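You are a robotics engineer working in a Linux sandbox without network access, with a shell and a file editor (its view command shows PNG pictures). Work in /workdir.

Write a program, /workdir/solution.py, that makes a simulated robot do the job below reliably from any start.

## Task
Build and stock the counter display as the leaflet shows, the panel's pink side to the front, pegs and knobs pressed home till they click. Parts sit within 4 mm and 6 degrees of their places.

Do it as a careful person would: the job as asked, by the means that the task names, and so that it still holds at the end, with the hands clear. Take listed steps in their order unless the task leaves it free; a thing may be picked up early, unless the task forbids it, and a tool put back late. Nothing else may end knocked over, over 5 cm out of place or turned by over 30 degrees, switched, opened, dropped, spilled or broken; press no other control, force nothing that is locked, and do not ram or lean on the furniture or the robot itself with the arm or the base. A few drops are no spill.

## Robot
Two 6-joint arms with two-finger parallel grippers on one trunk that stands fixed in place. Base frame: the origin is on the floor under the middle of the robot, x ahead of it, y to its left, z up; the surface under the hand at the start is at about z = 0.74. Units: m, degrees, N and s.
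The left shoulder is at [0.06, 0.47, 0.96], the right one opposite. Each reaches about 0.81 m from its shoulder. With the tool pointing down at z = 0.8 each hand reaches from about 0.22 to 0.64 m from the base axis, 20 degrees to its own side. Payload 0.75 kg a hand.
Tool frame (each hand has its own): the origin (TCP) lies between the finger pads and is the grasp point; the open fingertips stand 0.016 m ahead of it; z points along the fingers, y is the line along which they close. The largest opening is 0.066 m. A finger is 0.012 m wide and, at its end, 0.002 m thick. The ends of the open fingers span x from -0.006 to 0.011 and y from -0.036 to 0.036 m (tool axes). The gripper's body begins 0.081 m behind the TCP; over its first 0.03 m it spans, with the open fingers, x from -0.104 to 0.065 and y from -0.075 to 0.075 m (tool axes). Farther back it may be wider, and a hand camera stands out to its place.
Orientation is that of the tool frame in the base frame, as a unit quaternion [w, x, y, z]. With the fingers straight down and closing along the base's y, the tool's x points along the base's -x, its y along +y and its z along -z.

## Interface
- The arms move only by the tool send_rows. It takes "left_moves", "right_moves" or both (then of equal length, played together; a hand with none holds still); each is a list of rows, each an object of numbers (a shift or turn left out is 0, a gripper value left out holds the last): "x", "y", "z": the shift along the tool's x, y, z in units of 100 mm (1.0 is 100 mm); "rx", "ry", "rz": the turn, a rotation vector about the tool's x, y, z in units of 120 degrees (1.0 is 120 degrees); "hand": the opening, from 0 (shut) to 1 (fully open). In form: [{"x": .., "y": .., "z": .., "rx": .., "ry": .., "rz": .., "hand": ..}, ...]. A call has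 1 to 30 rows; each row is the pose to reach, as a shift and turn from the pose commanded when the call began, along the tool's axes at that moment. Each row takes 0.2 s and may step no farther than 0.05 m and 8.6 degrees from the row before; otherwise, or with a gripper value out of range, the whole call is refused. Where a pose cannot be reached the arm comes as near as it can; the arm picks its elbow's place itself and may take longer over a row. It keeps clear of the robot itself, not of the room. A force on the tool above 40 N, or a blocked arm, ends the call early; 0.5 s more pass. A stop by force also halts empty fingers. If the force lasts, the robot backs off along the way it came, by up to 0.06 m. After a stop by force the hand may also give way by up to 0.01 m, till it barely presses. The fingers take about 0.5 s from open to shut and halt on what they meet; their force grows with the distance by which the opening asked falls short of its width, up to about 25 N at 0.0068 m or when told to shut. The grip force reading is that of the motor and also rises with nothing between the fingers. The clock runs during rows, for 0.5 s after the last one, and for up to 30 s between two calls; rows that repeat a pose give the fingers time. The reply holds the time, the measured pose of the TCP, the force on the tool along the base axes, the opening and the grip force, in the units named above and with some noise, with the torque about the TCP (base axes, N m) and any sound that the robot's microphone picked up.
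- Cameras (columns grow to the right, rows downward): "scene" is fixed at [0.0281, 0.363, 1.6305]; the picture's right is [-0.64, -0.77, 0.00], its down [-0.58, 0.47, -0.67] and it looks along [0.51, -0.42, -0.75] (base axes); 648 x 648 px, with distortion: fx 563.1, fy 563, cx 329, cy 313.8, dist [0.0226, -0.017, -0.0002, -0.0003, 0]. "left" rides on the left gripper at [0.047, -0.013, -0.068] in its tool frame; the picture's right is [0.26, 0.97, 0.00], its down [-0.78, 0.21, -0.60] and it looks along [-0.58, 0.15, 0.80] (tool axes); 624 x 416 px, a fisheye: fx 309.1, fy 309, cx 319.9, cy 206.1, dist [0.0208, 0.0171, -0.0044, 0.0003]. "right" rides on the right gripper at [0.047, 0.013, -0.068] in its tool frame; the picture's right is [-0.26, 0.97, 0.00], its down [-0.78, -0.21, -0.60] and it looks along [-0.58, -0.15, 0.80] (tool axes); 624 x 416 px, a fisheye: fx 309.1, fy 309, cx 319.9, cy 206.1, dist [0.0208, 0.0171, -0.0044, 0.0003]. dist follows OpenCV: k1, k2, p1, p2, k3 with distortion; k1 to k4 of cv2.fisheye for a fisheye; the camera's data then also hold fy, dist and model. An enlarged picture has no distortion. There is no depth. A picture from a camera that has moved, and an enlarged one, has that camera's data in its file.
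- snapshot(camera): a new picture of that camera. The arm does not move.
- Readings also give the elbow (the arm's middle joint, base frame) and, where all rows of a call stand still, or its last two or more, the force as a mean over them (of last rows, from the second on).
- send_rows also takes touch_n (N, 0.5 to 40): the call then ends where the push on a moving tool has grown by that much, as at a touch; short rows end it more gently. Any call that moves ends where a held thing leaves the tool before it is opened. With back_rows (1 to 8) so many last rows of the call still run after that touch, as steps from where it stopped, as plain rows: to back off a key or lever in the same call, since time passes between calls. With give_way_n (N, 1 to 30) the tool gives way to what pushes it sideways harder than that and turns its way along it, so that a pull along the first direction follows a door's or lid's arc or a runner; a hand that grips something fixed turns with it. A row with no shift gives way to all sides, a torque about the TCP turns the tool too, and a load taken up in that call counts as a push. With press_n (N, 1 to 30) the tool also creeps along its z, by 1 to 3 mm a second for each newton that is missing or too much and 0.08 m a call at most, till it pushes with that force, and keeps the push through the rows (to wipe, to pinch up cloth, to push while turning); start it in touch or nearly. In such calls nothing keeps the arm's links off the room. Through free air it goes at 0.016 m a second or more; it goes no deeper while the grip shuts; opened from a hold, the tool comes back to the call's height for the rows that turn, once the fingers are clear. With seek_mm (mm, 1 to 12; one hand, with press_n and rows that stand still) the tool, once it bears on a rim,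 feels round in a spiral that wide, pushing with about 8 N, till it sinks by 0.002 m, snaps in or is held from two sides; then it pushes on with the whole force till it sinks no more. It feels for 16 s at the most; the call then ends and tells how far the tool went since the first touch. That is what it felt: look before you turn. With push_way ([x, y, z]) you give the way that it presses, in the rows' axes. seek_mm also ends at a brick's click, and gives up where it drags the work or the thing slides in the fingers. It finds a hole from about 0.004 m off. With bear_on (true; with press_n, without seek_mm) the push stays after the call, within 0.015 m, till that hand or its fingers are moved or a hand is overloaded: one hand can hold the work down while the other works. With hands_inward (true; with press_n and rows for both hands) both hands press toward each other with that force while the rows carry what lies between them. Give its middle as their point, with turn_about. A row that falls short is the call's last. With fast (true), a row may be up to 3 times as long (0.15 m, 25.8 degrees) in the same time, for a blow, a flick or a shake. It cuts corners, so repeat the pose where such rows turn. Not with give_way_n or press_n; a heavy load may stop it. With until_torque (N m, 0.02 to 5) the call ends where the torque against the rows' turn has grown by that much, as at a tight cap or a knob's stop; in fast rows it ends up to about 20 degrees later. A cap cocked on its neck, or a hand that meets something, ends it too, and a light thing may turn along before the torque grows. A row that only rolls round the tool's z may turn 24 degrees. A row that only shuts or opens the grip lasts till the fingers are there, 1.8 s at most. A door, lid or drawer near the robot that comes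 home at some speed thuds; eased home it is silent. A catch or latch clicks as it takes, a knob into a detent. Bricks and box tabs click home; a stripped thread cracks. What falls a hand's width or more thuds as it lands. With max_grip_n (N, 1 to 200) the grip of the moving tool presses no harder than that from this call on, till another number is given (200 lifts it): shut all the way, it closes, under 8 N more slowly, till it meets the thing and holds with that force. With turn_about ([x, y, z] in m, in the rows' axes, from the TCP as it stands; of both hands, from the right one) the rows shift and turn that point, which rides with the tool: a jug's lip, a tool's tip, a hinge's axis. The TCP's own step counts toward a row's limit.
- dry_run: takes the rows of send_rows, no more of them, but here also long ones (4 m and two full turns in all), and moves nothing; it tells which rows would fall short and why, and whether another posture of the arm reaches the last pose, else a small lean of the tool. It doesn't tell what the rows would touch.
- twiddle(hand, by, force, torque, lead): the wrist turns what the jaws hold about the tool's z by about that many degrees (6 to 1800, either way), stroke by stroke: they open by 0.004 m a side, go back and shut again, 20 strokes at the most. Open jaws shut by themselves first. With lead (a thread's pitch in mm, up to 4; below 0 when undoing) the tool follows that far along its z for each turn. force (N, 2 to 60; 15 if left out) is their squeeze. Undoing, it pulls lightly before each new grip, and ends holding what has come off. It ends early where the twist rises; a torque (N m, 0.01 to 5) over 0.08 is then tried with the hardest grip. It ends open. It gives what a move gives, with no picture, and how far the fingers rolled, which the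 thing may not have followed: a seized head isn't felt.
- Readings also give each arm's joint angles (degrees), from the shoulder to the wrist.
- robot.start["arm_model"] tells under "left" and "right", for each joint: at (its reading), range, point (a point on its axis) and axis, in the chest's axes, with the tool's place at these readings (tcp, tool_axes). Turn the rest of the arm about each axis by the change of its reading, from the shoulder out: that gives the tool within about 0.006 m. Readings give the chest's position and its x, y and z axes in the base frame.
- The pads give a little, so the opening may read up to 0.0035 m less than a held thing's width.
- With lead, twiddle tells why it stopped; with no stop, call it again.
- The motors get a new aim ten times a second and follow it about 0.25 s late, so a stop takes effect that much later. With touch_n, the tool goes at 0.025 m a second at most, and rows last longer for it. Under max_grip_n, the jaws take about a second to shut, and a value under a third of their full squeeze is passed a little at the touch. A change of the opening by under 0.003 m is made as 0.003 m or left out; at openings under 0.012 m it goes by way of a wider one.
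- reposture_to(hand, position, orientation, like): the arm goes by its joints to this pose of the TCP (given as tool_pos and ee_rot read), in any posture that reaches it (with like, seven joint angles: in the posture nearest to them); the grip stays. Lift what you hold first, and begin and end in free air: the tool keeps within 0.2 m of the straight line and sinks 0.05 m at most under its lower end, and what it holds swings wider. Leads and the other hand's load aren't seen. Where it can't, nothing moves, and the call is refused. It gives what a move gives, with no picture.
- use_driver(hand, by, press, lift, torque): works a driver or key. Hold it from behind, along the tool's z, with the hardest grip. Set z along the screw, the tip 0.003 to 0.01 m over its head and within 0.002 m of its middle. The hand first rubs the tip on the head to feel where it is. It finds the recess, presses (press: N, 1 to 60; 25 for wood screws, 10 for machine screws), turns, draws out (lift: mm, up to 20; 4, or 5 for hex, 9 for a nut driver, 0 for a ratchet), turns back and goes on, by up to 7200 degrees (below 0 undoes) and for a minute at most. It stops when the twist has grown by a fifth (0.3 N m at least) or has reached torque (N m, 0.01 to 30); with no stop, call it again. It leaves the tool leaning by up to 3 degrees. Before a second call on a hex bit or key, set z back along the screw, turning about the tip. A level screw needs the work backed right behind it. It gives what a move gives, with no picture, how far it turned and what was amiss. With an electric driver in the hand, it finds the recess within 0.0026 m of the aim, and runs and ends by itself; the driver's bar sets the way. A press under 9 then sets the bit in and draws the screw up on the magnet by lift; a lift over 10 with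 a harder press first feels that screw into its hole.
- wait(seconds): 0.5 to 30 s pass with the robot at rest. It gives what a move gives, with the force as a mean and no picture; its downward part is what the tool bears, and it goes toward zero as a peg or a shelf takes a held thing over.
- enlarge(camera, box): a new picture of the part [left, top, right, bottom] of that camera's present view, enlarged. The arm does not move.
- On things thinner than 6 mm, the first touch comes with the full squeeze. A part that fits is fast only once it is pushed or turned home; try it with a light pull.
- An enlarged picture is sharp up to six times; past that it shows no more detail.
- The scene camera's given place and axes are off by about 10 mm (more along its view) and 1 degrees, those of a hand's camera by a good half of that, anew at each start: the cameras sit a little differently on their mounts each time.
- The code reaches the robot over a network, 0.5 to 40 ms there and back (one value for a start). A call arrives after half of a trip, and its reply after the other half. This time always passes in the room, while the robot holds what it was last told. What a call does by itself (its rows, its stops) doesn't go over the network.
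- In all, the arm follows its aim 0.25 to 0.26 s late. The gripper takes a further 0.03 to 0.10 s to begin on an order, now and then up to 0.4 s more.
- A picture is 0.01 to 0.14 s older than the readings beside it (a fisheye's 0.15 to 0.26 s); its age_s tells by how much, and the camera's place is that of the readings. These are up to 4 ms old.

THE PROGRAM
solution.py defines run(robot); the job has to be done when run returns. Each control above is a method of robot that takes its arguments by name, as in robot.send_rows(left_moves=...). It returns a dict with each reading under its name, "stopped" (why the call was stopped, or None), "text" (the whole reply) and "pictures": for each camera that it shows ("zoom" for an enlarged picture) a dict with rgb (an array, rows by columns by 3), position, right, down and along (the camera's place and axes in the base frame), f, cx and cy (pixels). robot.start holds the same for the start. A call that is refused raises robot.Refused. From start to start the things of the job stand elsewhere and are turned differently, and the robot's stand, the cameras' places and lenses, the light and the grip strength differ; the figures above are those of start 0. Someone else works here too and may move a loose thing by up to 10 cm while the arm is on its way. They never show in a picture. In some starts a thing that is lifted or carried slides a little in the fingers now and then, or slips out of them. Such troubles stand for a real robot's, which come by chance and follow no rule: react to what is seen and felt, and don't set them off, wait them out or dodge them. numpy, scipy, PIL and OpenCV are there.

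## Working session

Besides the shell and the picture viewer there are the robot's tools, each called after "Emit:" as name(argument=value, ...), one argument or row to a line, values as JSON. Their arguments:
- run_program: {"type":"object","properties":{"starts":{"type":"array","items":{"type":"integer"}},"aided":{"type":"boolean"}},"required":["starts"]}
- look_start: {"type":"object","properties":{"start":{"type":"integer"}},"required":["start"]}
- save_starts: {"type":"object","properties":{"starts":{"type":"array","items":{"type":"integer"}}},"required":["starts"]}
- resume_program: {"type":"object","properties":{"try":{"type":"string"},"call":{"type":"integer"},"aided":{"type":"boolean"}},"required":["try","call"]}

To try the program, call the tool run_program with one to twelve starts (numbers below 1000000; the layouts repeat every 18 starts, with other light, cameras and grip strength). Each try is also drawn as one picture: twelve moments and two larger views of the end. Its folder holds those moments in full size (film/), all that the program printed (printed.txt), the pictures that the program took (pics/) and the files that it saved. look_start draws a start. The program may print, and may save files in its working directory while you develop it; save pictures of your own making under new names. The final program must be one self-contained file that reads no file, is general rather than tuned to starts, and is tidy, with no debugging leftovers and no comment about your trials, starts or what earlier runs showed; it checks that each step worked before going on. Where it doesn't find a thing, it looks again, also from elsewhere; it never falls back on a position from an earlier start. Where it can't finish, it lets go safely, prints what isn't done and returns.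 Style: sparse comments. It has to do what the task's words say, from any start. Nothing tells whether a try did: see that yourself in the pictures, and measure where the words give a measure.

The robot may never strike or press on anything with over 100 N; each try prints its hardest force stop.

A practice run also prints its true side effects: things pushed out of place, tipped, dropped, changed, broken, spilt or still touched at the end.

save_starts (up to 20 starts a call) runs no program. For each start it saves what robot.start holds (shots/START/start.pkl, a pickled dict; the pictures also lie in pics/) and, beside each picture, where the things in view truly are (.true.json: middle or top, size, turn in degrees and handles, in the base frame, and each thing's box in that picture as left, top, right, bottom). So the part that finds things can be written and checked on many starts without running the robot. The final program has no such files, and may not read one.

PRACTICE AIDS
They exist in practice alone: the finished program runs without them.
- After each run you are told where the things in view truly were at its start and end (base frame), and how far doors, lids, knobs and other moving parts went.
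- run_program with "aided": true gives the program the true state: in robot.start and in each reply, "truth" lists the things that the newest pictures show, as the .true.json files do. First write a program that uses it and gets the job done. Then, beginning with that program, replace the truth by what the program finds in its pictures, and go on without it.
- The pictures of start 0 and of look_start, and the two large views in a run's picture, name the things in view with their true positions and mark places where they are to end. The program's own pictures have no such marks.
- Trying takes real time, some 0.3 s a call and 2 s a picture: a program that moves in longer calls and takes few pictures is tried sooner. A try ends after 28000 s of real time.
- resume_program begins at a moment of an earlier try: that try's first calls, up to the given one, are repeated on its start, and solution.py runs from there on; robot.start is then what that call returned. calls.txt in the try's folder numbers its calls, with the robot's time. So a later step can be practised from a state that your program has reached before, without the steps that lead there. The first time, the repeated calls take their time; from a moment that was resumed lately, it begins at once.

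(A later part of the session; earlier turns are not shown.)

Emit:
run_program(
  starts=[104,106,108,112,115,107,103,95],
)

```text
start 104: the program ran to its end; ended at 187 s after 95 calls; force stops 0; side effects: none; picture: runs/081_start104/film.png
truly, at the start (base frame, m): display base middle [0.579, -0.111, 0.757], turned -82.0 degrees; grooved post middle [0.555, 0.28, 0.854], turned -180.0 degrees; grooved post middle [0.555, 0.21, 0.854], turned -180.0 degrees; pink peg panel middle [0.746, 0.2, 0.81], turned -90.0 degrees; header sign middle [0.695, 0.2, 0.769], turned -90.0 degrees; red hair tie card middle [0.625, -0.442, 0.784], turned -90.0 degrees; yellow hair tie card middle [0.565, -0.358, 0.784], turned -90.0 degrees; blue hair tie card middle [0.625, -0.358, 0.784], turned -90.0 degrees; purple hair tie card middle [0.565, -0.442, 0.784], turned -90.0 degrees; black elastics tub middle [0.321, -0.28, 0.761], turned 92.0 degrees; orange elastics tub middle [0.714, -0.351, 0.761], turned -6.0 degrees; green elastics tub middle [0.338, 0.09, 0.761], turned 44.0 degrees; pink post knob middle [0.466, 0.296, 0.755], turned -70.0 degrees; pink post knob middle [0.589, 0.118, 0.752], turned 162.0 degrees; display peg middle [0.466, -0.331, 0.761], turned -90.0 degrees; display peg middle [0.466, -0.377, 0.761], turned -90.0 degrees
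truly, at the end (base frame, m): display base middle [0.579, -0.111, 0.757], turned -82.0 degrees; grooved post middle [0.555, 0.28, 0.854], turned -180.0 degrees; grooved post middle [0.555, 0.21, 0.854], turned -180.0 degrees; pink peg panel middle [0.755, 0.199, 0.81], turned -90.0 degrees; header sign middle [0.695, 0.2, 0.769], turned -90.0 degrees; red hair tie card middle [0.625, -0.442, 0.784], turned -90.0 degrees; yellow hair tie card middle [0.565, -0.358, 0.784], turned -90.0 degrees; blue hair tie card middle [0.625, -0.358, 0.784], turned -90.0 degrees; purple hair tie card middle [0.565, -0.442, 0.784], turned -90.0 degrees; black elastics tub middle [0.321, -0.28, 0.761], turned 92.0 degrees; orange elastics tub middle [0.714, -0.351, 0.761], turned -6.0 degrees; green elastics tub middle [0.338, 0.09, 0.761], turned 44.0 degrees; pink post knob middle [0.466, 0.296, 0.755], turned -70.0 degrees; pink post knob middle [0.589, 0.118, 0.752], turned 162.0 degrees; display peg middle [0.466, -0.331, 0.761], turned -90.0 degrees; display peg middle [0.466, -0.377, 0.761], turned -90.0 degrees
FAILED p lib.Trouble: given up after 5 tries
False

start 106: the program ran to its end; ended at 234 s after 117 calls; force stops 1, the hardest at 40 N; side effects: none; picture: runs/081_start106/film.png
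truly, at the start (base frame, m): display base middle [0.557, -0.015, 0.757], turned -89.0 degrees; grooved post middle [0.555, 0.33, 0.854], turned -180.0 degrees; grooved post middle [0.555, 0.26, 0.854], turned -180.0 degrees; pink peg panel middle [0.746, 0.25, 0.81], turned -90.0 degrees; header sign middle [0.695, 0.25, 0.769], turned -90.0 degrees; red hair tie card middle [0.625, -0.392, 0.784], turned -90.0 degrees; yellow hair tie card middle [0.565, -0.308, 0.784], turned -90.0 degrees; blue hair tie card middle [0.625, -0.308, 0.784], turned -90.0 degrees; purple hair tie card middle [0.565, -0.392, 0.784], turned -90.0 degrees; black elastics tub middle [0.428, 0.07, 0.761], turned -54.0 degrees; orange elastics tub middle [0.351, 0.0, 0.761], turned 4.0 degrees; green elastics tub middle [0.345, -0.297, 0.761], turned -43.0 degrees; pink post knob middle [0.446, 0.381, 0.752], turned -178.0 degrees; pink post knob middle [0.456, 0.18, 0.752], turned -132.0 degrees; display peg middle [0.466, -0.281, 0.761], turned -90.0 degrees; display peg middle [0.466, -0.327, 0.761], turned -90.0 degrees
truly, at the end (base frame, m): display base middle [0.557, -0.015, 0.757], turned -89.0 degrees; grooved post middle [0.555, 0.33, 0.854], turned -180.0 degrees; grooved post middle [0.555, 0.26, 0.854], turned -180.0 degrees; pink peg panel middle [0.755, 0.249, 0.81], turned -90.0 degrees; header sign middle [0.695, 0.25, 0.769], turned -90.0 degrees; red hair tie card middle [0.625, -0.392, 0.784], turned -90.0 degrees; yellow hair tie card middle [0.565, -0.308, 0.784], turned -90.0 degrees; blue hair tie card middle [0.625, -0.308, 0.784], turned -90.0 degrees; purple hair tie card middle [0.565, -0.392, 0.784], turned -90.0 degrees; black elastics tub middle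 [0.428, 0.07, 0.761], turned -54.0 degrees; orange elastics tub middle [0.351, 0.0, 0.761], turned 4.0 degrees; green elastics tub middle [0.345, -0.297, 0.761], turned -43.0 degrees; pink post knob middle [0.456, 0.18, 0.752], turned -132.0 degrees; display peg middle [0.466, -0.281, 0.761], turned -90.0 degrees; display peg middle [0.466, -0.327, 0.761], turned -90.0 degrees; display peg middle [0.466, -0.373, 0.761], turned -90.0 degrees
FAILED p lib.Trouble: given up after 5 tries
False

start 108: the program ran to its end; ended at 168 s after 89 calls; force stops 0; side effects: none; picture: runs/081_start108/film.png
truly, at the start (base frame, m): display base middle [0.605, -0.134, 0.757], turned -91.0 degrees; grooved post middle [0.555, 0.28, 0.854], turned -180.0 degrees; grooved post middle [0.555, 0.21, 0.854], turned -180.0 degrees; pink peg panel middle [0.746, 0.2, 0.81], turned -90.0 degrees; header sign middle [0.695, 0.2, 0.769], turned -90.0 degrees; red hair tie card middle [0.625, -0.442, 0.784], turned -90.0 degrees; yellow hair tie card middle [0.565, -0.358, 0.784], turned -90.0 degrees; blue hair tie card middle [0.625, -0.358, 0.784], turned -90.0 degrees; purple hair tie card middle [0.565, -0.442, 0.784], turned -90.0 degrees; black elastics tub middle [0.466, 0.053, 0.761], turned 86.0 degrees; orange elastics tub middle [0.322, -0.303, 0.761], turned 94.0 degrees; green elastics tub middle [0.43, -0.168, 0.761], turned 79.0 degrees; pink post knob middle [0.505, 0.294, 0.752], turned -87.0 degrees; pink post knob middle [0.532, 0.142, 0.754], turned 82.0 degrees; display peg middle [0.466, -0.331, 0.761], turned -90.0 degrees; display peg middle [0.466, -0.377, 0.761], turned -90.0 degrees
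truly, at the end (base frame, m): display base middle [0.605, -0.134, 0.757], turned -91.0 degrees; grooved post middle [0.555, 0.28, 0.854], turned -180.0 degrees; grooved post middle [0.555, 0.21, 0.854], turned -180.0 degrees; pink peg panel middle [0.755, 0.2, 0.81], turned -90.0 degrees; header sign middle [0.695, 0.2, 0.769], turned -90.0 degrees; red hair tie card middle [0.625, -0.442, 0.784], turned -90.0 degrees; yellow hair tie card middle [0.565, -0.358, 0.784], turned -90.0 degrees; blue hair tie card middle [0.625, -0.358, 0.784], turned -90.0 degrees; purple hair tie card middle [0.565, -0.442, 0.784], turned -90.0 degrees; black elastics tub middle [0.466, 0.053, 0.761], turned 86.0 degrees; orange elastics tub middle [0.322, -0.303, 0.761], turned 94.0 degrees; green elastics tub middle [0.43, -0.168, 0.761], turned 79.0 degrees; pink post knob middle [0.505, 0.294, 0.752], turned -88.0 degrees; pink post knob middle [0.532, 0.142, 0.754], turned 82.0 degrees; display peg middle [0.466, -0.331, 0.761], turned -90.0 degrees; display peg middle [0.466, -0.377, 0.761], turned -90.0 degrees
FAILED p lib.Trouble: given up after 5 tries
False

start 112: the program ran to its end; ended at 183 s after 105 calls; force stops 0; side effects: none; picture: runs/081_start112/film.png
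truly, at the start (base frame, m): display base middle [0.416, -0.096, 0.757], turned 19.0 degrees; grooved post middle [0.555, 0.28, 0.854], turned -180.0 degrees; grooved post middle [0.555, 0.21, 0.854], turned -180.0 degrees; pink peg panel middle [0.746, 0.2, 0.81], turned -90.0 degrees; header sign middle [0.695, 0.2, 0.769], turned -90.0 degrees; red hair tie card middle [0.625, -0.442, 0.784], turned -90.0 degrees; yellow hair tie card middle [0.565, -0.358, 0.784], turned -90.0 degrees; blue hair tie card middle [0.625, -0.358, 0.784], turned -90.0 degrees; purple hair tie card middle [0.565, -0.442, 0.784], turned -90.0 degrees; black elastics tub middle [0.659, -0.135, 0.761], turned -161.0 degrees; orange elastics tub middle [0.388, 0.1, 0.761], turned 110.0 degrees; green elastics tub middle [0.541, 0.079, 0.761], turned -23.0 degrees; pink post knob middle [0.479, 0.28, 0.756], turned -3.0 degrees; pink post knob middle [0.45, 0.069, 0.752], turned -13.0 degrees; display peg middle [0.466, -0.331, 0.761], turned -90.0 degrees; display peg middle [0.466, -0.377, 0.761], turned -90.0 degrees
truly, at the end (base frame, m): display base middle [0.416, -0.096, 0.757], turned 19.0 degrees; grooved post middle [0.555, 0.28, 0.854], turned -180.0 degrees; grooved post middle [0.555, 0.21, 0.854], turned -180.0 degrees; pink peg panel middle [0.743, 0.199, 0.81], turned -90.0 degrees; header sign middle [0.695, 0.2, 0.769], turned -90.0 degrees; red hair tie card middle [0.625, -0.442, 0.784], turned -90.0 degrees; yellow hair tie card middle [0.565, -0.358, 0.784], turned -90.0 degrees; blue hair tie card middle [0.625, -0.358, 0.784], turned -90.0 degrees; purple hair tie card middle [0.565, -0.442, 0.784], turned -90.0 degrees; black elastics tub middle [0.659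, -0.135, 0.761], turned -161.0 degrees; orange elastics tub middle [0.388, 0.1, 0.761], turned 110.0 degrees; green elastics tub middle [0.541, 0.079, 0.761], turned -23.0 degrees; pink post knob middle [0.479, 0.28, 0.756], turned -3.0 degrees; pink post knob middle [0.45, 0.069, 0.752], turned -13.0 degrees; display peg middle [0.466, -0.331, 0.761], turned -90.0 degrees; display peg middle [0.466, -0.377, 0.761], turned -90.0 degrees
FAILED p lib.Trouble: given up after 5 tries
False

start 115: the program ran to its end; ended at 192 s after 93 calls; force stops 0; side effects: none; picture: runs/081_start115/film.png
truly, at the start (base frame, m): display base middle [0.593, -0.124, 0.757], turned -93.0 degrees; grooved post middle [0.555, 0.28, 0.854], turned -180.0 degrees; grooved post middle [0.555, 0.21, 0.854], turned -180.0 degrees; pink peg panel middle [0.746, 0.2, 0.81], turned -90.0 degrees; header sign middle [0.695, 0.2, 0.769], turned -90.0 degrees; red hair tie card middle [0.625, -0.442, 0.784], turned -90.0 degrees; yellow hair tie card middle [0.565, -0.358, 0.784], turned -90.0 degrees; blue hair tie card middle [0.625, -0.358, 0.784], turned -90.0 degrees; purple hair tie card middle [0.565, -0.442, 0.784], turned -90.0 degrees; black elastics tub middle [0.414, -0.186, 0.761], turned -135.0 degrees; orange elastics tub middle [0.426, -0.077, 0.761], turned 47.0 degrees; green elastics tub middle [0.57, 0.105, 0.761], turned 68.0 degrees; pink post knob middle [0.457, 0.252, 0.76], turned -91.0 degrees; pink post knob middle [0.457, 0.198, 0.76], turned -93.0 degrees; display peg middle [0.466, -0.331, 0.761], turned -90.0 degrees; display peg middle [0.466, -0.377, 0.761], turned -90.0 degrees
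truly, at the end (base frame, m): display base middle [0.593, -0.124, 0.757], turned -93.0 degrees; grooved post middle [0.555, 0.28, 0.854], turned -180.0 degrees; grooved post middle [0.555, 0.21, 0.854], turned -180.0 degrees; pink peg panel middle [0.754, 0.2, 0.81], turned -90.0 degrees; header sign middle [0.695, 0.2, 0.769], turned -90.0 degrees; red hair tie card middle [0.625, -0.442, 0.784], turned -90.0 degrees; yellow hair tie card middle [0.565, -0.358, 0.784], turned -90.0 degrees; blue hair tie card middle [0.625, -0.358, 0.784], turned -90.0 degrees; purple hair tie card middle [0.565, -0.442, 0.784], turned -90.0 degrees; black elastics tub middle [0.414, -0.186, 0.761], turned -135.0 degrees; orange elastics tub middle [0.426, -0.077, 0.761], turned 47.0 degrees; green elastics tub middle [0.57, 0.105, 0.761], turned 68.0 degrees; pink post knob middle [0.457, 0.252, 0.76], turned -91.0 degrees; pink post knob middle [0.457, 0.198, 0.76], turned -93.0 degrees; display peg middle [0.466, -0.331, 0.761], turned -90.0 degrees; display peg middle [0.466, -0.377, 0.761], turned -90.0 degrees
FAILED p lib.Trouble: given up after 5 tries
False

start 107: the program ran to its end; ended at 179 s after 95 calls; force stops 0; side effects: none; picture: runs/081_start107/film.png
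truly, at the start (base frame, m): display base middle [0.581, -0.085, 0.757], turned -90.0 degrees; grooved post middle [0.555, 0.28, 0.854], turned -180.0 degrees; grooved post middle [0.555, 0.21, 0.854], turned -180.0 degrees; pink peg panel middle [0.746, 0.2, 0.81], turned -90.0 degrees; header sign middle [0.695, 0.2, 0.769], turned -90.0 degrees; red hair tie card middle [0.625, -0.442, 0.784], turned -90.0 degrees; yellow hair tie card middle [0.565, -0.358, 0.784], turned -90.0 degrees; blue hair tie card middle [0.625, -0.358, 0.784], turned -90.0 degrees; purple hair tie card middle [0.565, -0.442, 0.784], turned -90.0 degrees; black elastics tub middle [0.723, -0.232, 0.761], turned -128.0 degrees; orange elastics tub middle [0.36, -0.066, 0.761], turned -84.0 degrees; green elastics tub middle [0.376, 0.312, 0.761], turned 134.0 degrees; pink post knob middle [0.46, 0.248, 0.76], turned -90.0 degrees; pink post knob middle [0.444, 0.078, 0.752], turned 52.0 degrees; display peg middle [0.466, -0.331, 0.761], turned -90.0 degrees; display peg middle [0.466, -0.377, 0.761], turned -90.0 degrees
truly, at the end (base frame, m): display base middle [0.581, -0.085, 0.757], turned -90.0 degrees; grooved post middle [0.555, 0.28, 0.854], turned -180.0 degrees; grooved post middle [0.555, 0.21, 0.854], turned -180.0 degrees; pink peg panel middle [0.745, 0.2, 0.81], turned -90.0 degrees; header sign middle [0.695, 0.2, 0.769], turned -90.0 degrees; red hair tie card middle [0.625, -0.442, 0.784], turned -90.0 degrees; yellow hair tie card middle [0.565, -0.358, 0.784], turned -90.0 degrees; blue hair tie card middle [0.625, -0.358, 0.784], turned -90.0 degrees; purple hair tie card middle [0.565, -0.442, 0.784], turned -90.0 degrees; black elastics tub middle [0.723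, -0.232, 0.761], turned -128.0 degrees; orange elastics tub middle [0.36, -0.066, 0.761], turned -84.0 degrees; green elastics tub middle [0.376, 0.312, 0.761], turned 134.0 degrees; pink post knob middle [0.46, 0.248, 0.76], turned -90.0 degrees; pink post knob middle [0.444, 0.078, 0.752], turned 52.0 degrees; display peg middle [0.466, -0.331, 0.761], turned -90.0 degrees; display peg middle [0.466, -0.377, 0.761], turned -90.0 degrees
FAILED p lib.Trouble: given up after 5 tries
False

start 103: the program ran to its end; ended at 164 s after 84 calls; force stops 0; side effects: none; picture: runs/081_start103/film.png
truly, at the start (base frame, m): display base middle [0.547, -0.081, 0.757], turned -74.0 degrees; grooved post middle [0.555, 0.28, 0.854], turned -180.0 degrees; grooved post middle [0.555, 0.21, 0.854], turned -180.0 degrees; pink peg panel middle [0.746, 0.2, 0.81], turned -90.0 degrees; header sign middle [0.695, 0.2, 0.769], turned -90.0 degrees; red hair tie card middle [0.625, -0.442, 0.784], turned -90.0 degrees; yellow hair tie card middle [0.565, -0.358, 0.784], turned -90.0 degrees; blue hair tie card middle [0.625, -0.358, 0.784], turned -90.0 degrees; purple hair tie card middle [0.565, -0.442, 0.784], turned -90.0 degrees; black elastics tub middle [0.348, -0.373, 0.761], turned 83.0 degrees; orange elastics tub middle [0.344, -0.209, 0.761], turned -3.0 degrees; green elastics tub middle [0.358, -0.065, 0.761], turned -90.0 degrees; pink post knob middle [0.378, 0.301, 0.752], turned -71.0 degrees; pink post knob middle [0.443, 0.202, 0.76], turned 103.0 degrees; display peg middle [0.466, -0.331, 0.761], turned -90.0 degrees; display peg middle [0.466, -0.377, 0.761], turned -90.0 degrees
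truly, at the end (base frame, m): display base middle [0.547, -0.081, 0.757], turned -74.0 degrees; grooved post middle [0.555, 0.28, 0.854], turned -180.0 degrees; grooved post middle [0.555, 0.21, 0.854], turned -180.0 degrees; pink peg panel middle [0.753, 0.2, 0.81], turned -90.0 degrees; header sign middle [0.695, 0.2, 0.769], turned -90.0 degrees; red hair tie card middle [0.625, -0.442, 0.784], turned -90.0 degrees; yellow hair tie card middle [0.565, -0.358, 0.784], turned -90.0 degrees; blue hair tie card middle [0.625, -0.358, 0.784], turned -90.0 degrees; purple hair tie card middle [0.565, -0.442, 0.784], turned -90.0 degrees; black elastics tub middle [0.348, -0.373, 0.761], turned 83.0 degrees; orange elastics tub middle [0.344, -0.209, 0.761], turned -3.0 degrees; green elastics tub middle [0.358, -0.065, 0.761], turned -90.0 degrees; pink post knob middle [0.378, 0.301, 0.752], turned -71.0 degrees; pink post knob middle [0.443, 0.202, 0.76], turned 103.0 degrees; display peg middle [0.466, -0.331, 0.761], turned -90.0 degrees; display peg middle [0.466, -0.377, 0.761], turned -90.0 degrees
FAILED p lib.Trouble: given up after 5 tries
False

start 95: the program ran to its end; ended at 195 s after 116 calls; force stops 0; side effects: none; picture: runs/081_start95/film.png
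truly, at the start (base frame, m): display base middle [0.585, -0.051, 0.757], turned -91.0 degrees; grooved post middle [0.555, 0.28, 0.854], turned -180.0 degrees; grooved post middle [0.555, 0.21, 0.854], turned -180.0 degrees; pink peg panel middle [0.746, 0.2, 0.81], turned -90.0 degrees; header sign middle [0.695, 0.2, 0.769], turned -90.0 degrees; red hair tie card middle [0.625, -0.442, 0.784], turned -90.0 degrees; yellow hair tie card middle [0.565, -0.358, 0.784], turned -90.0 degrees; blue hair tie card middle [0.625, -0.358, 0.784], turned -90.0 degrees; purple hair tie card middle [0.565, -0.442, 0.784], turned -90.0 degrees; black elastics tub middle [0.337, 0.014, 0.761], turned 135.0 degrees; orange elastics tub middle [0.682, -0.354, 0.761], turned 120.0 degrees; green elastics tub middle [0.339, 0.193, 0.761], turned 75.0 degrees; pink post knob middle [0.444, 0.238, 0.76], turned 45.0 degrees; pink post knob middle [0.416, 0.014, 0.752], turned 173.0 degrees; display peg middle [0.466, -0.331, 0.761], turned -90.0 degrees; display peg middle [0.466, -0.377, 0.761], turned -90.0 degrees
truly, at the end (base frame, m): display base middle [0.585, -0.051, 0.757], turned -91.0 degrees; grooved post middle [0.555, 0.28, 0.854], turned -180.0 degrees; grooved post middle [0.555, 0.21, 0.854], turned -180.0 degrees; pink peg panel middle [0.755, 0.199, 0.81], turned -90.0 degrees; header sign middle [0.695, 0.2, 0.769], turned -90.0 degrees; red hair tie card middle [0.625, -0.442, 0.784], turned -90.0 degrees; yellow hair tie card middle [0.565, -0.358, 0.784], turned -90.0 degrees; blue hair tie card middle [0.625, -0.358, 0.784], turned -90.0 degrees; purple hair tie card middle [0.565, -0.442, 0.784], turned -90.0 degrees; black elastics tub middle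 [0.337, 0.014, 0.761], turned 135.0 degrees; orange elastics tub middle [0.682, -0.354, 0.761], turned 120.0 degrees; green elastics tub middle [0.339, 0.193, 0.761], turned 75.0 degrees; pink post knob middle [0.444, 0.238, 0.76], turned 45.0 degrees; pink post knob middle [0.416, 0.014, 0.752], turned 173.0 degrees; display peg middle [0.466, -0.331, 0.761], turned -90.0 degrees; display peg middle [0.466, -0.377, 0.761], turned -90.0 degrees
FAILED p lib.Trouble: given up after 5 tries
False
```

```bash
cd /workdir; for k in 107 115; do echo == $k; grep -A900 "GRASP panel" runs/081_start$k/log.txt | grep -E "GRASP|> (pull|true|at|again|taken)|^[a-z]|'left_moves': 1}" | cut -c1-130 | head -22; done; grep -A16 "GRASP panel" runs/081_start107/log.txt | cut -c1-160 | head -18
```

```text
== 107
GRASP panel left [-20.3 0.7 -8.6] z [0.34 0.54 -0.77] x [0.94 -0.20 0.28] -10.53
  > at panel [0.1 -0.7 -0.7][0.1 -0.1 0.1] [17 60 36 14 44 95]
#34 send_rows {'left_moves': 1} [0.7373, 0.2288, 0.8782] F[23.3, -7.1, 4.0] w0.0106 g31.7
#35 send_rows {'left_moves': 1} [0.7391, 0.2288, 0.8911] F[5.6, -2.2, -3.5] w0.0 g23.9
  > pull 1.9 0.0 [2.0 -0.1 13.1] 0.0 [6 -2 -4]
the panel is not where it was
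the right arm was stopped on its way
#42 send_rows {'left_moves': 1} [0.6815, 0.2556, 0.9246] F[-6.3, 0.95, -0.71] w0.0659 g0.0
GRASP panel left [-19.7 -6.5 -7.9] z [0.34 0.67 -0.66] x [0.94 -0.24 0.24] -12.53
  > at panel [-0.6 0.7 -0.3][0.1 -0.1 -0.2] [17 61 35 13 41 94]
#57 send_rows {'left_moves': 1} [0.7465, 0.2281, 0.8865] F[16.4, -5.3, 1.3] w0.0 g18.8 stopped in row 1 (left hand): the held thin
#58 send_rows {'left_moves': 1} [0.7465, 0.2282, 0.8844] F[17.22, -4.93, 1.32] w0.0496 g0.1
the fingers missed the panel
GRASP panel left [-19.9 -6.5 -7.9] z [0.34 0.67 -0.66] x [0.94 -0.24 0.24] -12.49
  > at panel [-0.1 -0.3 -0.2][-0.1 -0.0 -0.0] [17 62 34 13 42 94]
#66 send_rows {'left_moves': 1} [0.7468, 0.228, 0.8845] F[0.5, 0.3, 3.3] w0.007 g29.9
#68 send_rows {'left_moves': 1} [0.7458, 0.2291, 0.8834] F[-6.74, 2.13, -0.45] w0.0499 g0.1
GRASP panel left [-10.0 -6.6 -8.1] z [0.41 0.63 -0.66] x [0.91 -0.28 0.29] -12.01
  > at panel [0.0 -0.2 -0.1][0.1 -0.0 0.1] [17 62 34 20 42 89]
#77 send_rows {'left_moves': 1} [0.7436, 0.219, 0.8788] F[14.7, -3.4, 1.0] w0.0109 g31.8
#79 send_rows {'left_moves': 1} [0.7376, 0.2193, 0.8811] F[4.12, -1.14, 0.31] w0.0502 g0.1
GRASP panel left [-20.0 -6.5 -7.9] z [0.34 0.67 -0.66] x [0.94 -0.24 0.24] -12.49
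== 115
GRASP panel left [-19.8 -0.2 -8.5] z [0.34 0.54 -0.77] x [0.94 -0.20 0.28] -10.52
  > again panel [2.8 -7.6 -2.1][0.8 0.0 0.1] [16 62 32 16 46 96]
  > at panel [-0.0 0.2 0.4][0.0 -0.2 0.1] [16 61 35 16 45 96]
#39 send_rows {'left_moves': 1} [0.7385, 0.2355, 0.8784] F[12.0, -3.4, 1.3] w0.0109 g33.2
#40 send_rows {'left_moves': 1} [0.7401, 0.2356, 0.893] F[16.4, -4.3, -2.5] w0.0 g25.9
  > pull 1.9 0.0 [1.8 -0.0 14.9] 0.0 [16 -4 -2]
the panel is not where it was
the right arm was stopped on its way
#46 send_rows {'left_moves': 1} [0.6728, 0.2775, 0.9626] F[15.83, -2.09, 1.43] w0.066 g0.1
GRASP panel left [-20.0 7.6 -8.7] z [0.34 0.49 -0.80] x [0.94 -0.18 0.29] -10.54
  > at panel [0.4 -0.6 0.3][0.0 -0.3 -0.1] [16 62 32 15 47 97]
#59 send_rows {'left_moves': 1} [0.7403, 0.2332, 0.8852] F[-21.2, 4.8, -0.6] w0.0065 g32.2
#60 send_rows {'left_moves': 1} [0.7421, 0.2342, 0.8986] F[-25.7, 7.8, -3.3] w0.0 g25.1 stopped in row 1 (left hand): the held thi
  > pull 1.9 0.0 [2.0 1.1 13.5] 0.0 [-26 8 -3]
the panel is not where it was
#66 send_rows {'left_moves': 1} [0.6858, 0.279, 0.9558] F[22.82, -2.15, 1.48] w0.066 g0.1
GRASP panel left [-19.9 -6.6 -7.9] z [0.41 0.65 -0.64] x [0.91 -0.29 0.28] -12.74
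  > at panel [0.0 0.6 -0.1][-0.2 -0.0 0.1] [14 63 33 23 44 89]
#82 send_rows {'left_moves': 1} [0.749, 0.236, 0.8873] F[15.4, -3.6, 3.5] w0.0 g25.3
#83 send_rows {'left_moves': 1} [0.749, 0.2363, 0.8862] F[1.99, -0.76, 2.06] w0.0499 g0.0
the fingers missed the panel
GRASP panel left [-19.9 -6.6 -7.9] z [0.41 0.65 -0.64] x [0.91 -0.29 0.28] -12.71
GRASP panel left [-20.3 0.7 -8.6] z [0.34 0.54 -0.77] x [0.94 -0.20 0.28] -10.53
#28 send_rows {'left_moves': 23} [0.7127, 0.2405, 0.9148] F[11.9, -3.5, -0.4] w0.0499 g0.0
#29 snapshot {'camera': 'left'} 
   see 0029_000_l panel 1.00 302 [-1.6 -1.9 0.4][-0.2 -0.2 -0.1]
#30 send_rows {'left_moves': 6} [0.7238, 0.2361, 0.8938] F[-29.7, 7.8, -1.2] w0.0499 g0.0
#31 snapshot {'camera': 'left'} 
   see 0031_001_l panel 1.00 308 [-0.6 0.2 -0.0][-0.1 0.0 -0.1]
#32 send_rows {'left_moves': 7} [0.737, 0.2297, 0.8789] F[-32.0, 9.6, -0.7] w0.0499 g0.0
#33 send_rows {'left_moves': 2} [0.7369, 0.2288, 0.8786] F[-20.7, 5.7, 1.2] w0.0499 g0.0
  > at panel [0.1 -0.7 -0.7][0.1 -0.1 0.1] [17 60 36 14 44 95]
#34 send_rows {'left_moves': 1} [0.7373, 0.2288, 0.8782] F[23.3, -7.1, 4.0] w0.0106 g31.7
#35 send_rows {'left_moves': 1} [0.7391, 0.2288, 0.8911] F[5.6, -2.2, -3.5] w0.0 g23.9
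  > pull 1.9 0.0 [2.0 -0.1 13.1] 0.0 [6 -2 -4]
the panel is not where it was
#36 send_rows {'right_moves': 6} [0.2713, -0.45, 1.0703] F[0.5, -2.2, -0.1] w0.0659 g0.1 stopped in row 1 (left hand): the held thing left the tool; the command
the right arm was stopped on its way
#37 reposture_to {'hand': 'right'} [0.2713, -0.45, 1.0703] F[1.1, -1.1, -0.3] w0.0659 g0.1
--
```

```bash
cd /workdir; ls src src_077; diff src/12_build.py src_077/12_build.py; for f in src/*.py; do b=$(basename $f); cmp -s $f src_077/$b || echo "differs $b"; done; wc -l src/*.py
```

```text
src:
01_math.py
02_parts.py
03_vision.py
04_belief.py
05_arm.py
06_motion.py
07_looking.py
08_finding.py
09_handling.py
10_base.py
11_mating.py
12_build.py

src_077:
01_math.py
02_parts.py
03_vision.py
04_belief.py
05_arm.py
06_motion.py
07_looking.py
08_finding.py
09_handling.py
10_base.py
11_mating.py
12_build.py
21,22c21,22
<     """Pinches on a sheet's top edge. Where the sheet is too far away, the fingers are turned about that edge, and it
<     swings in line with them as it leaves its rack. Gives the grasps before and after that, and their bonus."""
---
>     """Pinches on a sheet's top edge. Where the sheet is too far away, the fingers lean across it and it swings
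>     in line with them as it leaves its rack. Gives the grasps before and after that, and their bonus."""
24,33c24,31
<     held = pinches((np.outer(u, X) - depth * Z) * MM, Y, np.outer(np.sin(tilt), X) - np.outer(np.cos(tilt), Z))
<     lowest = depth + 5 * abs(np.sin(tilt))
<     pivots, wedge = pose((-2.5 * Y - np.outer(lowest, Z)) * MM), 5 * np.cos(swing) + lowest * np.sin(swing)
<     swings = pivots @ pose(rotation=spin(0, swing)) @ inv(pivots) @ pose(np.outer(wedge / 2 - 2.5, MM * Y))
<     return np.tile(swings, (2, 1, 1)) @ held, held, np.tile(-15 * swing - tilt ** 2 - 0.02 * abs(u), 2)
< 
< 
< def footing(sheet, top):
<     """The upright frame at the foot of a sheet, whose own frame lies at `top` from there."""
<     return standing(*apply(sheet, -top[:3, 3]), bearing(sheet[:3, 0]))
---
>     ways = np.outer(np.sin(tilt), X) - np.outer(np.cos(tilt), Z)
>     tips = (np.outer(u, X) - depth * Z) * MM
>     held = pinches(tips, Y, ways)
>     wedge = 5 * np.cos(swing) + (depth / np.cos(tilt) + 5 * abs(np.tan(tilt))) * np.sin(swing)
>     closings = np.outer(np.cos(swing), Y) - np.sin(swing)[:, None] * ways
>     taken = pinches(tips + (wedge[:, None] / 2 * closings - 2.5 * Y) * MM, closings,
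>                     np.cos(swing)[:, None] * ways + np.outer(np.sin(swing), Y))
>     return taken, held, np.tile(-15 * swing - tilt ** 2 - 0.02 * abs(u), 2)
112,117c110,111
<         fit = self.fit_of(part)
<         places = super().haunts(part) + [fit.home] * bool(norm(fit.home[:2, 3] - part.position[:2]) < 0.08)
<         if part in (self.panel, self.header):
<             top = pose(-fit.points[0, 2] * Z)
<             places += [footing(part.origin, top) @ turn(lean * DEG * X) @ top for lean in (-6, 6)]
<         return places
---
>         home = self.fit_of(part).home
>         return super().haunts(part) + [home] * bool(norm(home[:2, 3] - part.position[:2]) < 0.08)
157c151
<         swings = pose(TIP) @ turn(np.outer(np.arange(-30, 30, 0.1) * DEG, foot[:3, 0] @ start[:3, :3])) @ pose(-TIP)
---
>         swings = pose(TIP) @ pose(rotation=spin(0, np.arange(-30, 30, 0.1) * DEG)) @ pose(-TIP)
159,161c153,155
<         upright, height, rise, lean, stalls = start, 0.0, 0.0, 0.0, 0
<         while stalls < 45:
<             before, rise = rise, (apply(arm.tool.pose, TIP) - apply(upright, TIP))[2]
---
>         upright, height, lean = start, 0.0, 0.0
>         for _ in range(40):
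>             rise = (apply(arm.tool.pose, TIP) - apply(upright, TIP))[2]
164,167d157
<             if rise < before + 0.001 and height > rise + 0.008:
<                 lean, stalls = max(0, lean - DEG), stalls + 1
<             else:
<                 lean = np.clip(SLOT_SWING * (rise - 0.004), lean, min(lean + 3.5 * DEG, most))
168a159
>             lean = np.clip(SLOT_SWING * (rise - 0.004), lean, most)
170c161
<             q = arm.solve(shifted(upright @ swings, rise * Z + min(rise + 0.002, SLOT_DEPTH) * along))[0]
---
>             q = arm.solve(shifted(upright @ swings, rise * Z + min(rise + 0.002, 1.6 * SLOT_DEPTH) * along))[0]
184c175
<         taken, held, bonus = sheet_grasps((-20, -10, 0, 10, 20), 11.5, 51)
---
>         taken, held, bonus = sheet_grasps((-20, -10, 0, 10, 20), 11.5, 45)
188c179
<             foot = footing(sheet.pose, top)
---
>             foot = standing(*apply(sheet.pose, -top[:3, 3]), bearing(sheet.pose[:3, 0]))
differs 06_motion.py
differs 12_build.py
   295 src/01_math.py
   121 src/02_parts.py
   219 src/03_vision.py
    95 src/04_belief.py
   161 src/05_arm.py
   286 src/06_motion.py
   223 src/07_looking.py
   310 src/08_finding.py
   188 src/09_handling.py
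   268 src/10_base.py
   355 src/11_mating.py
   420 src/12_build.py
  2941 total
```

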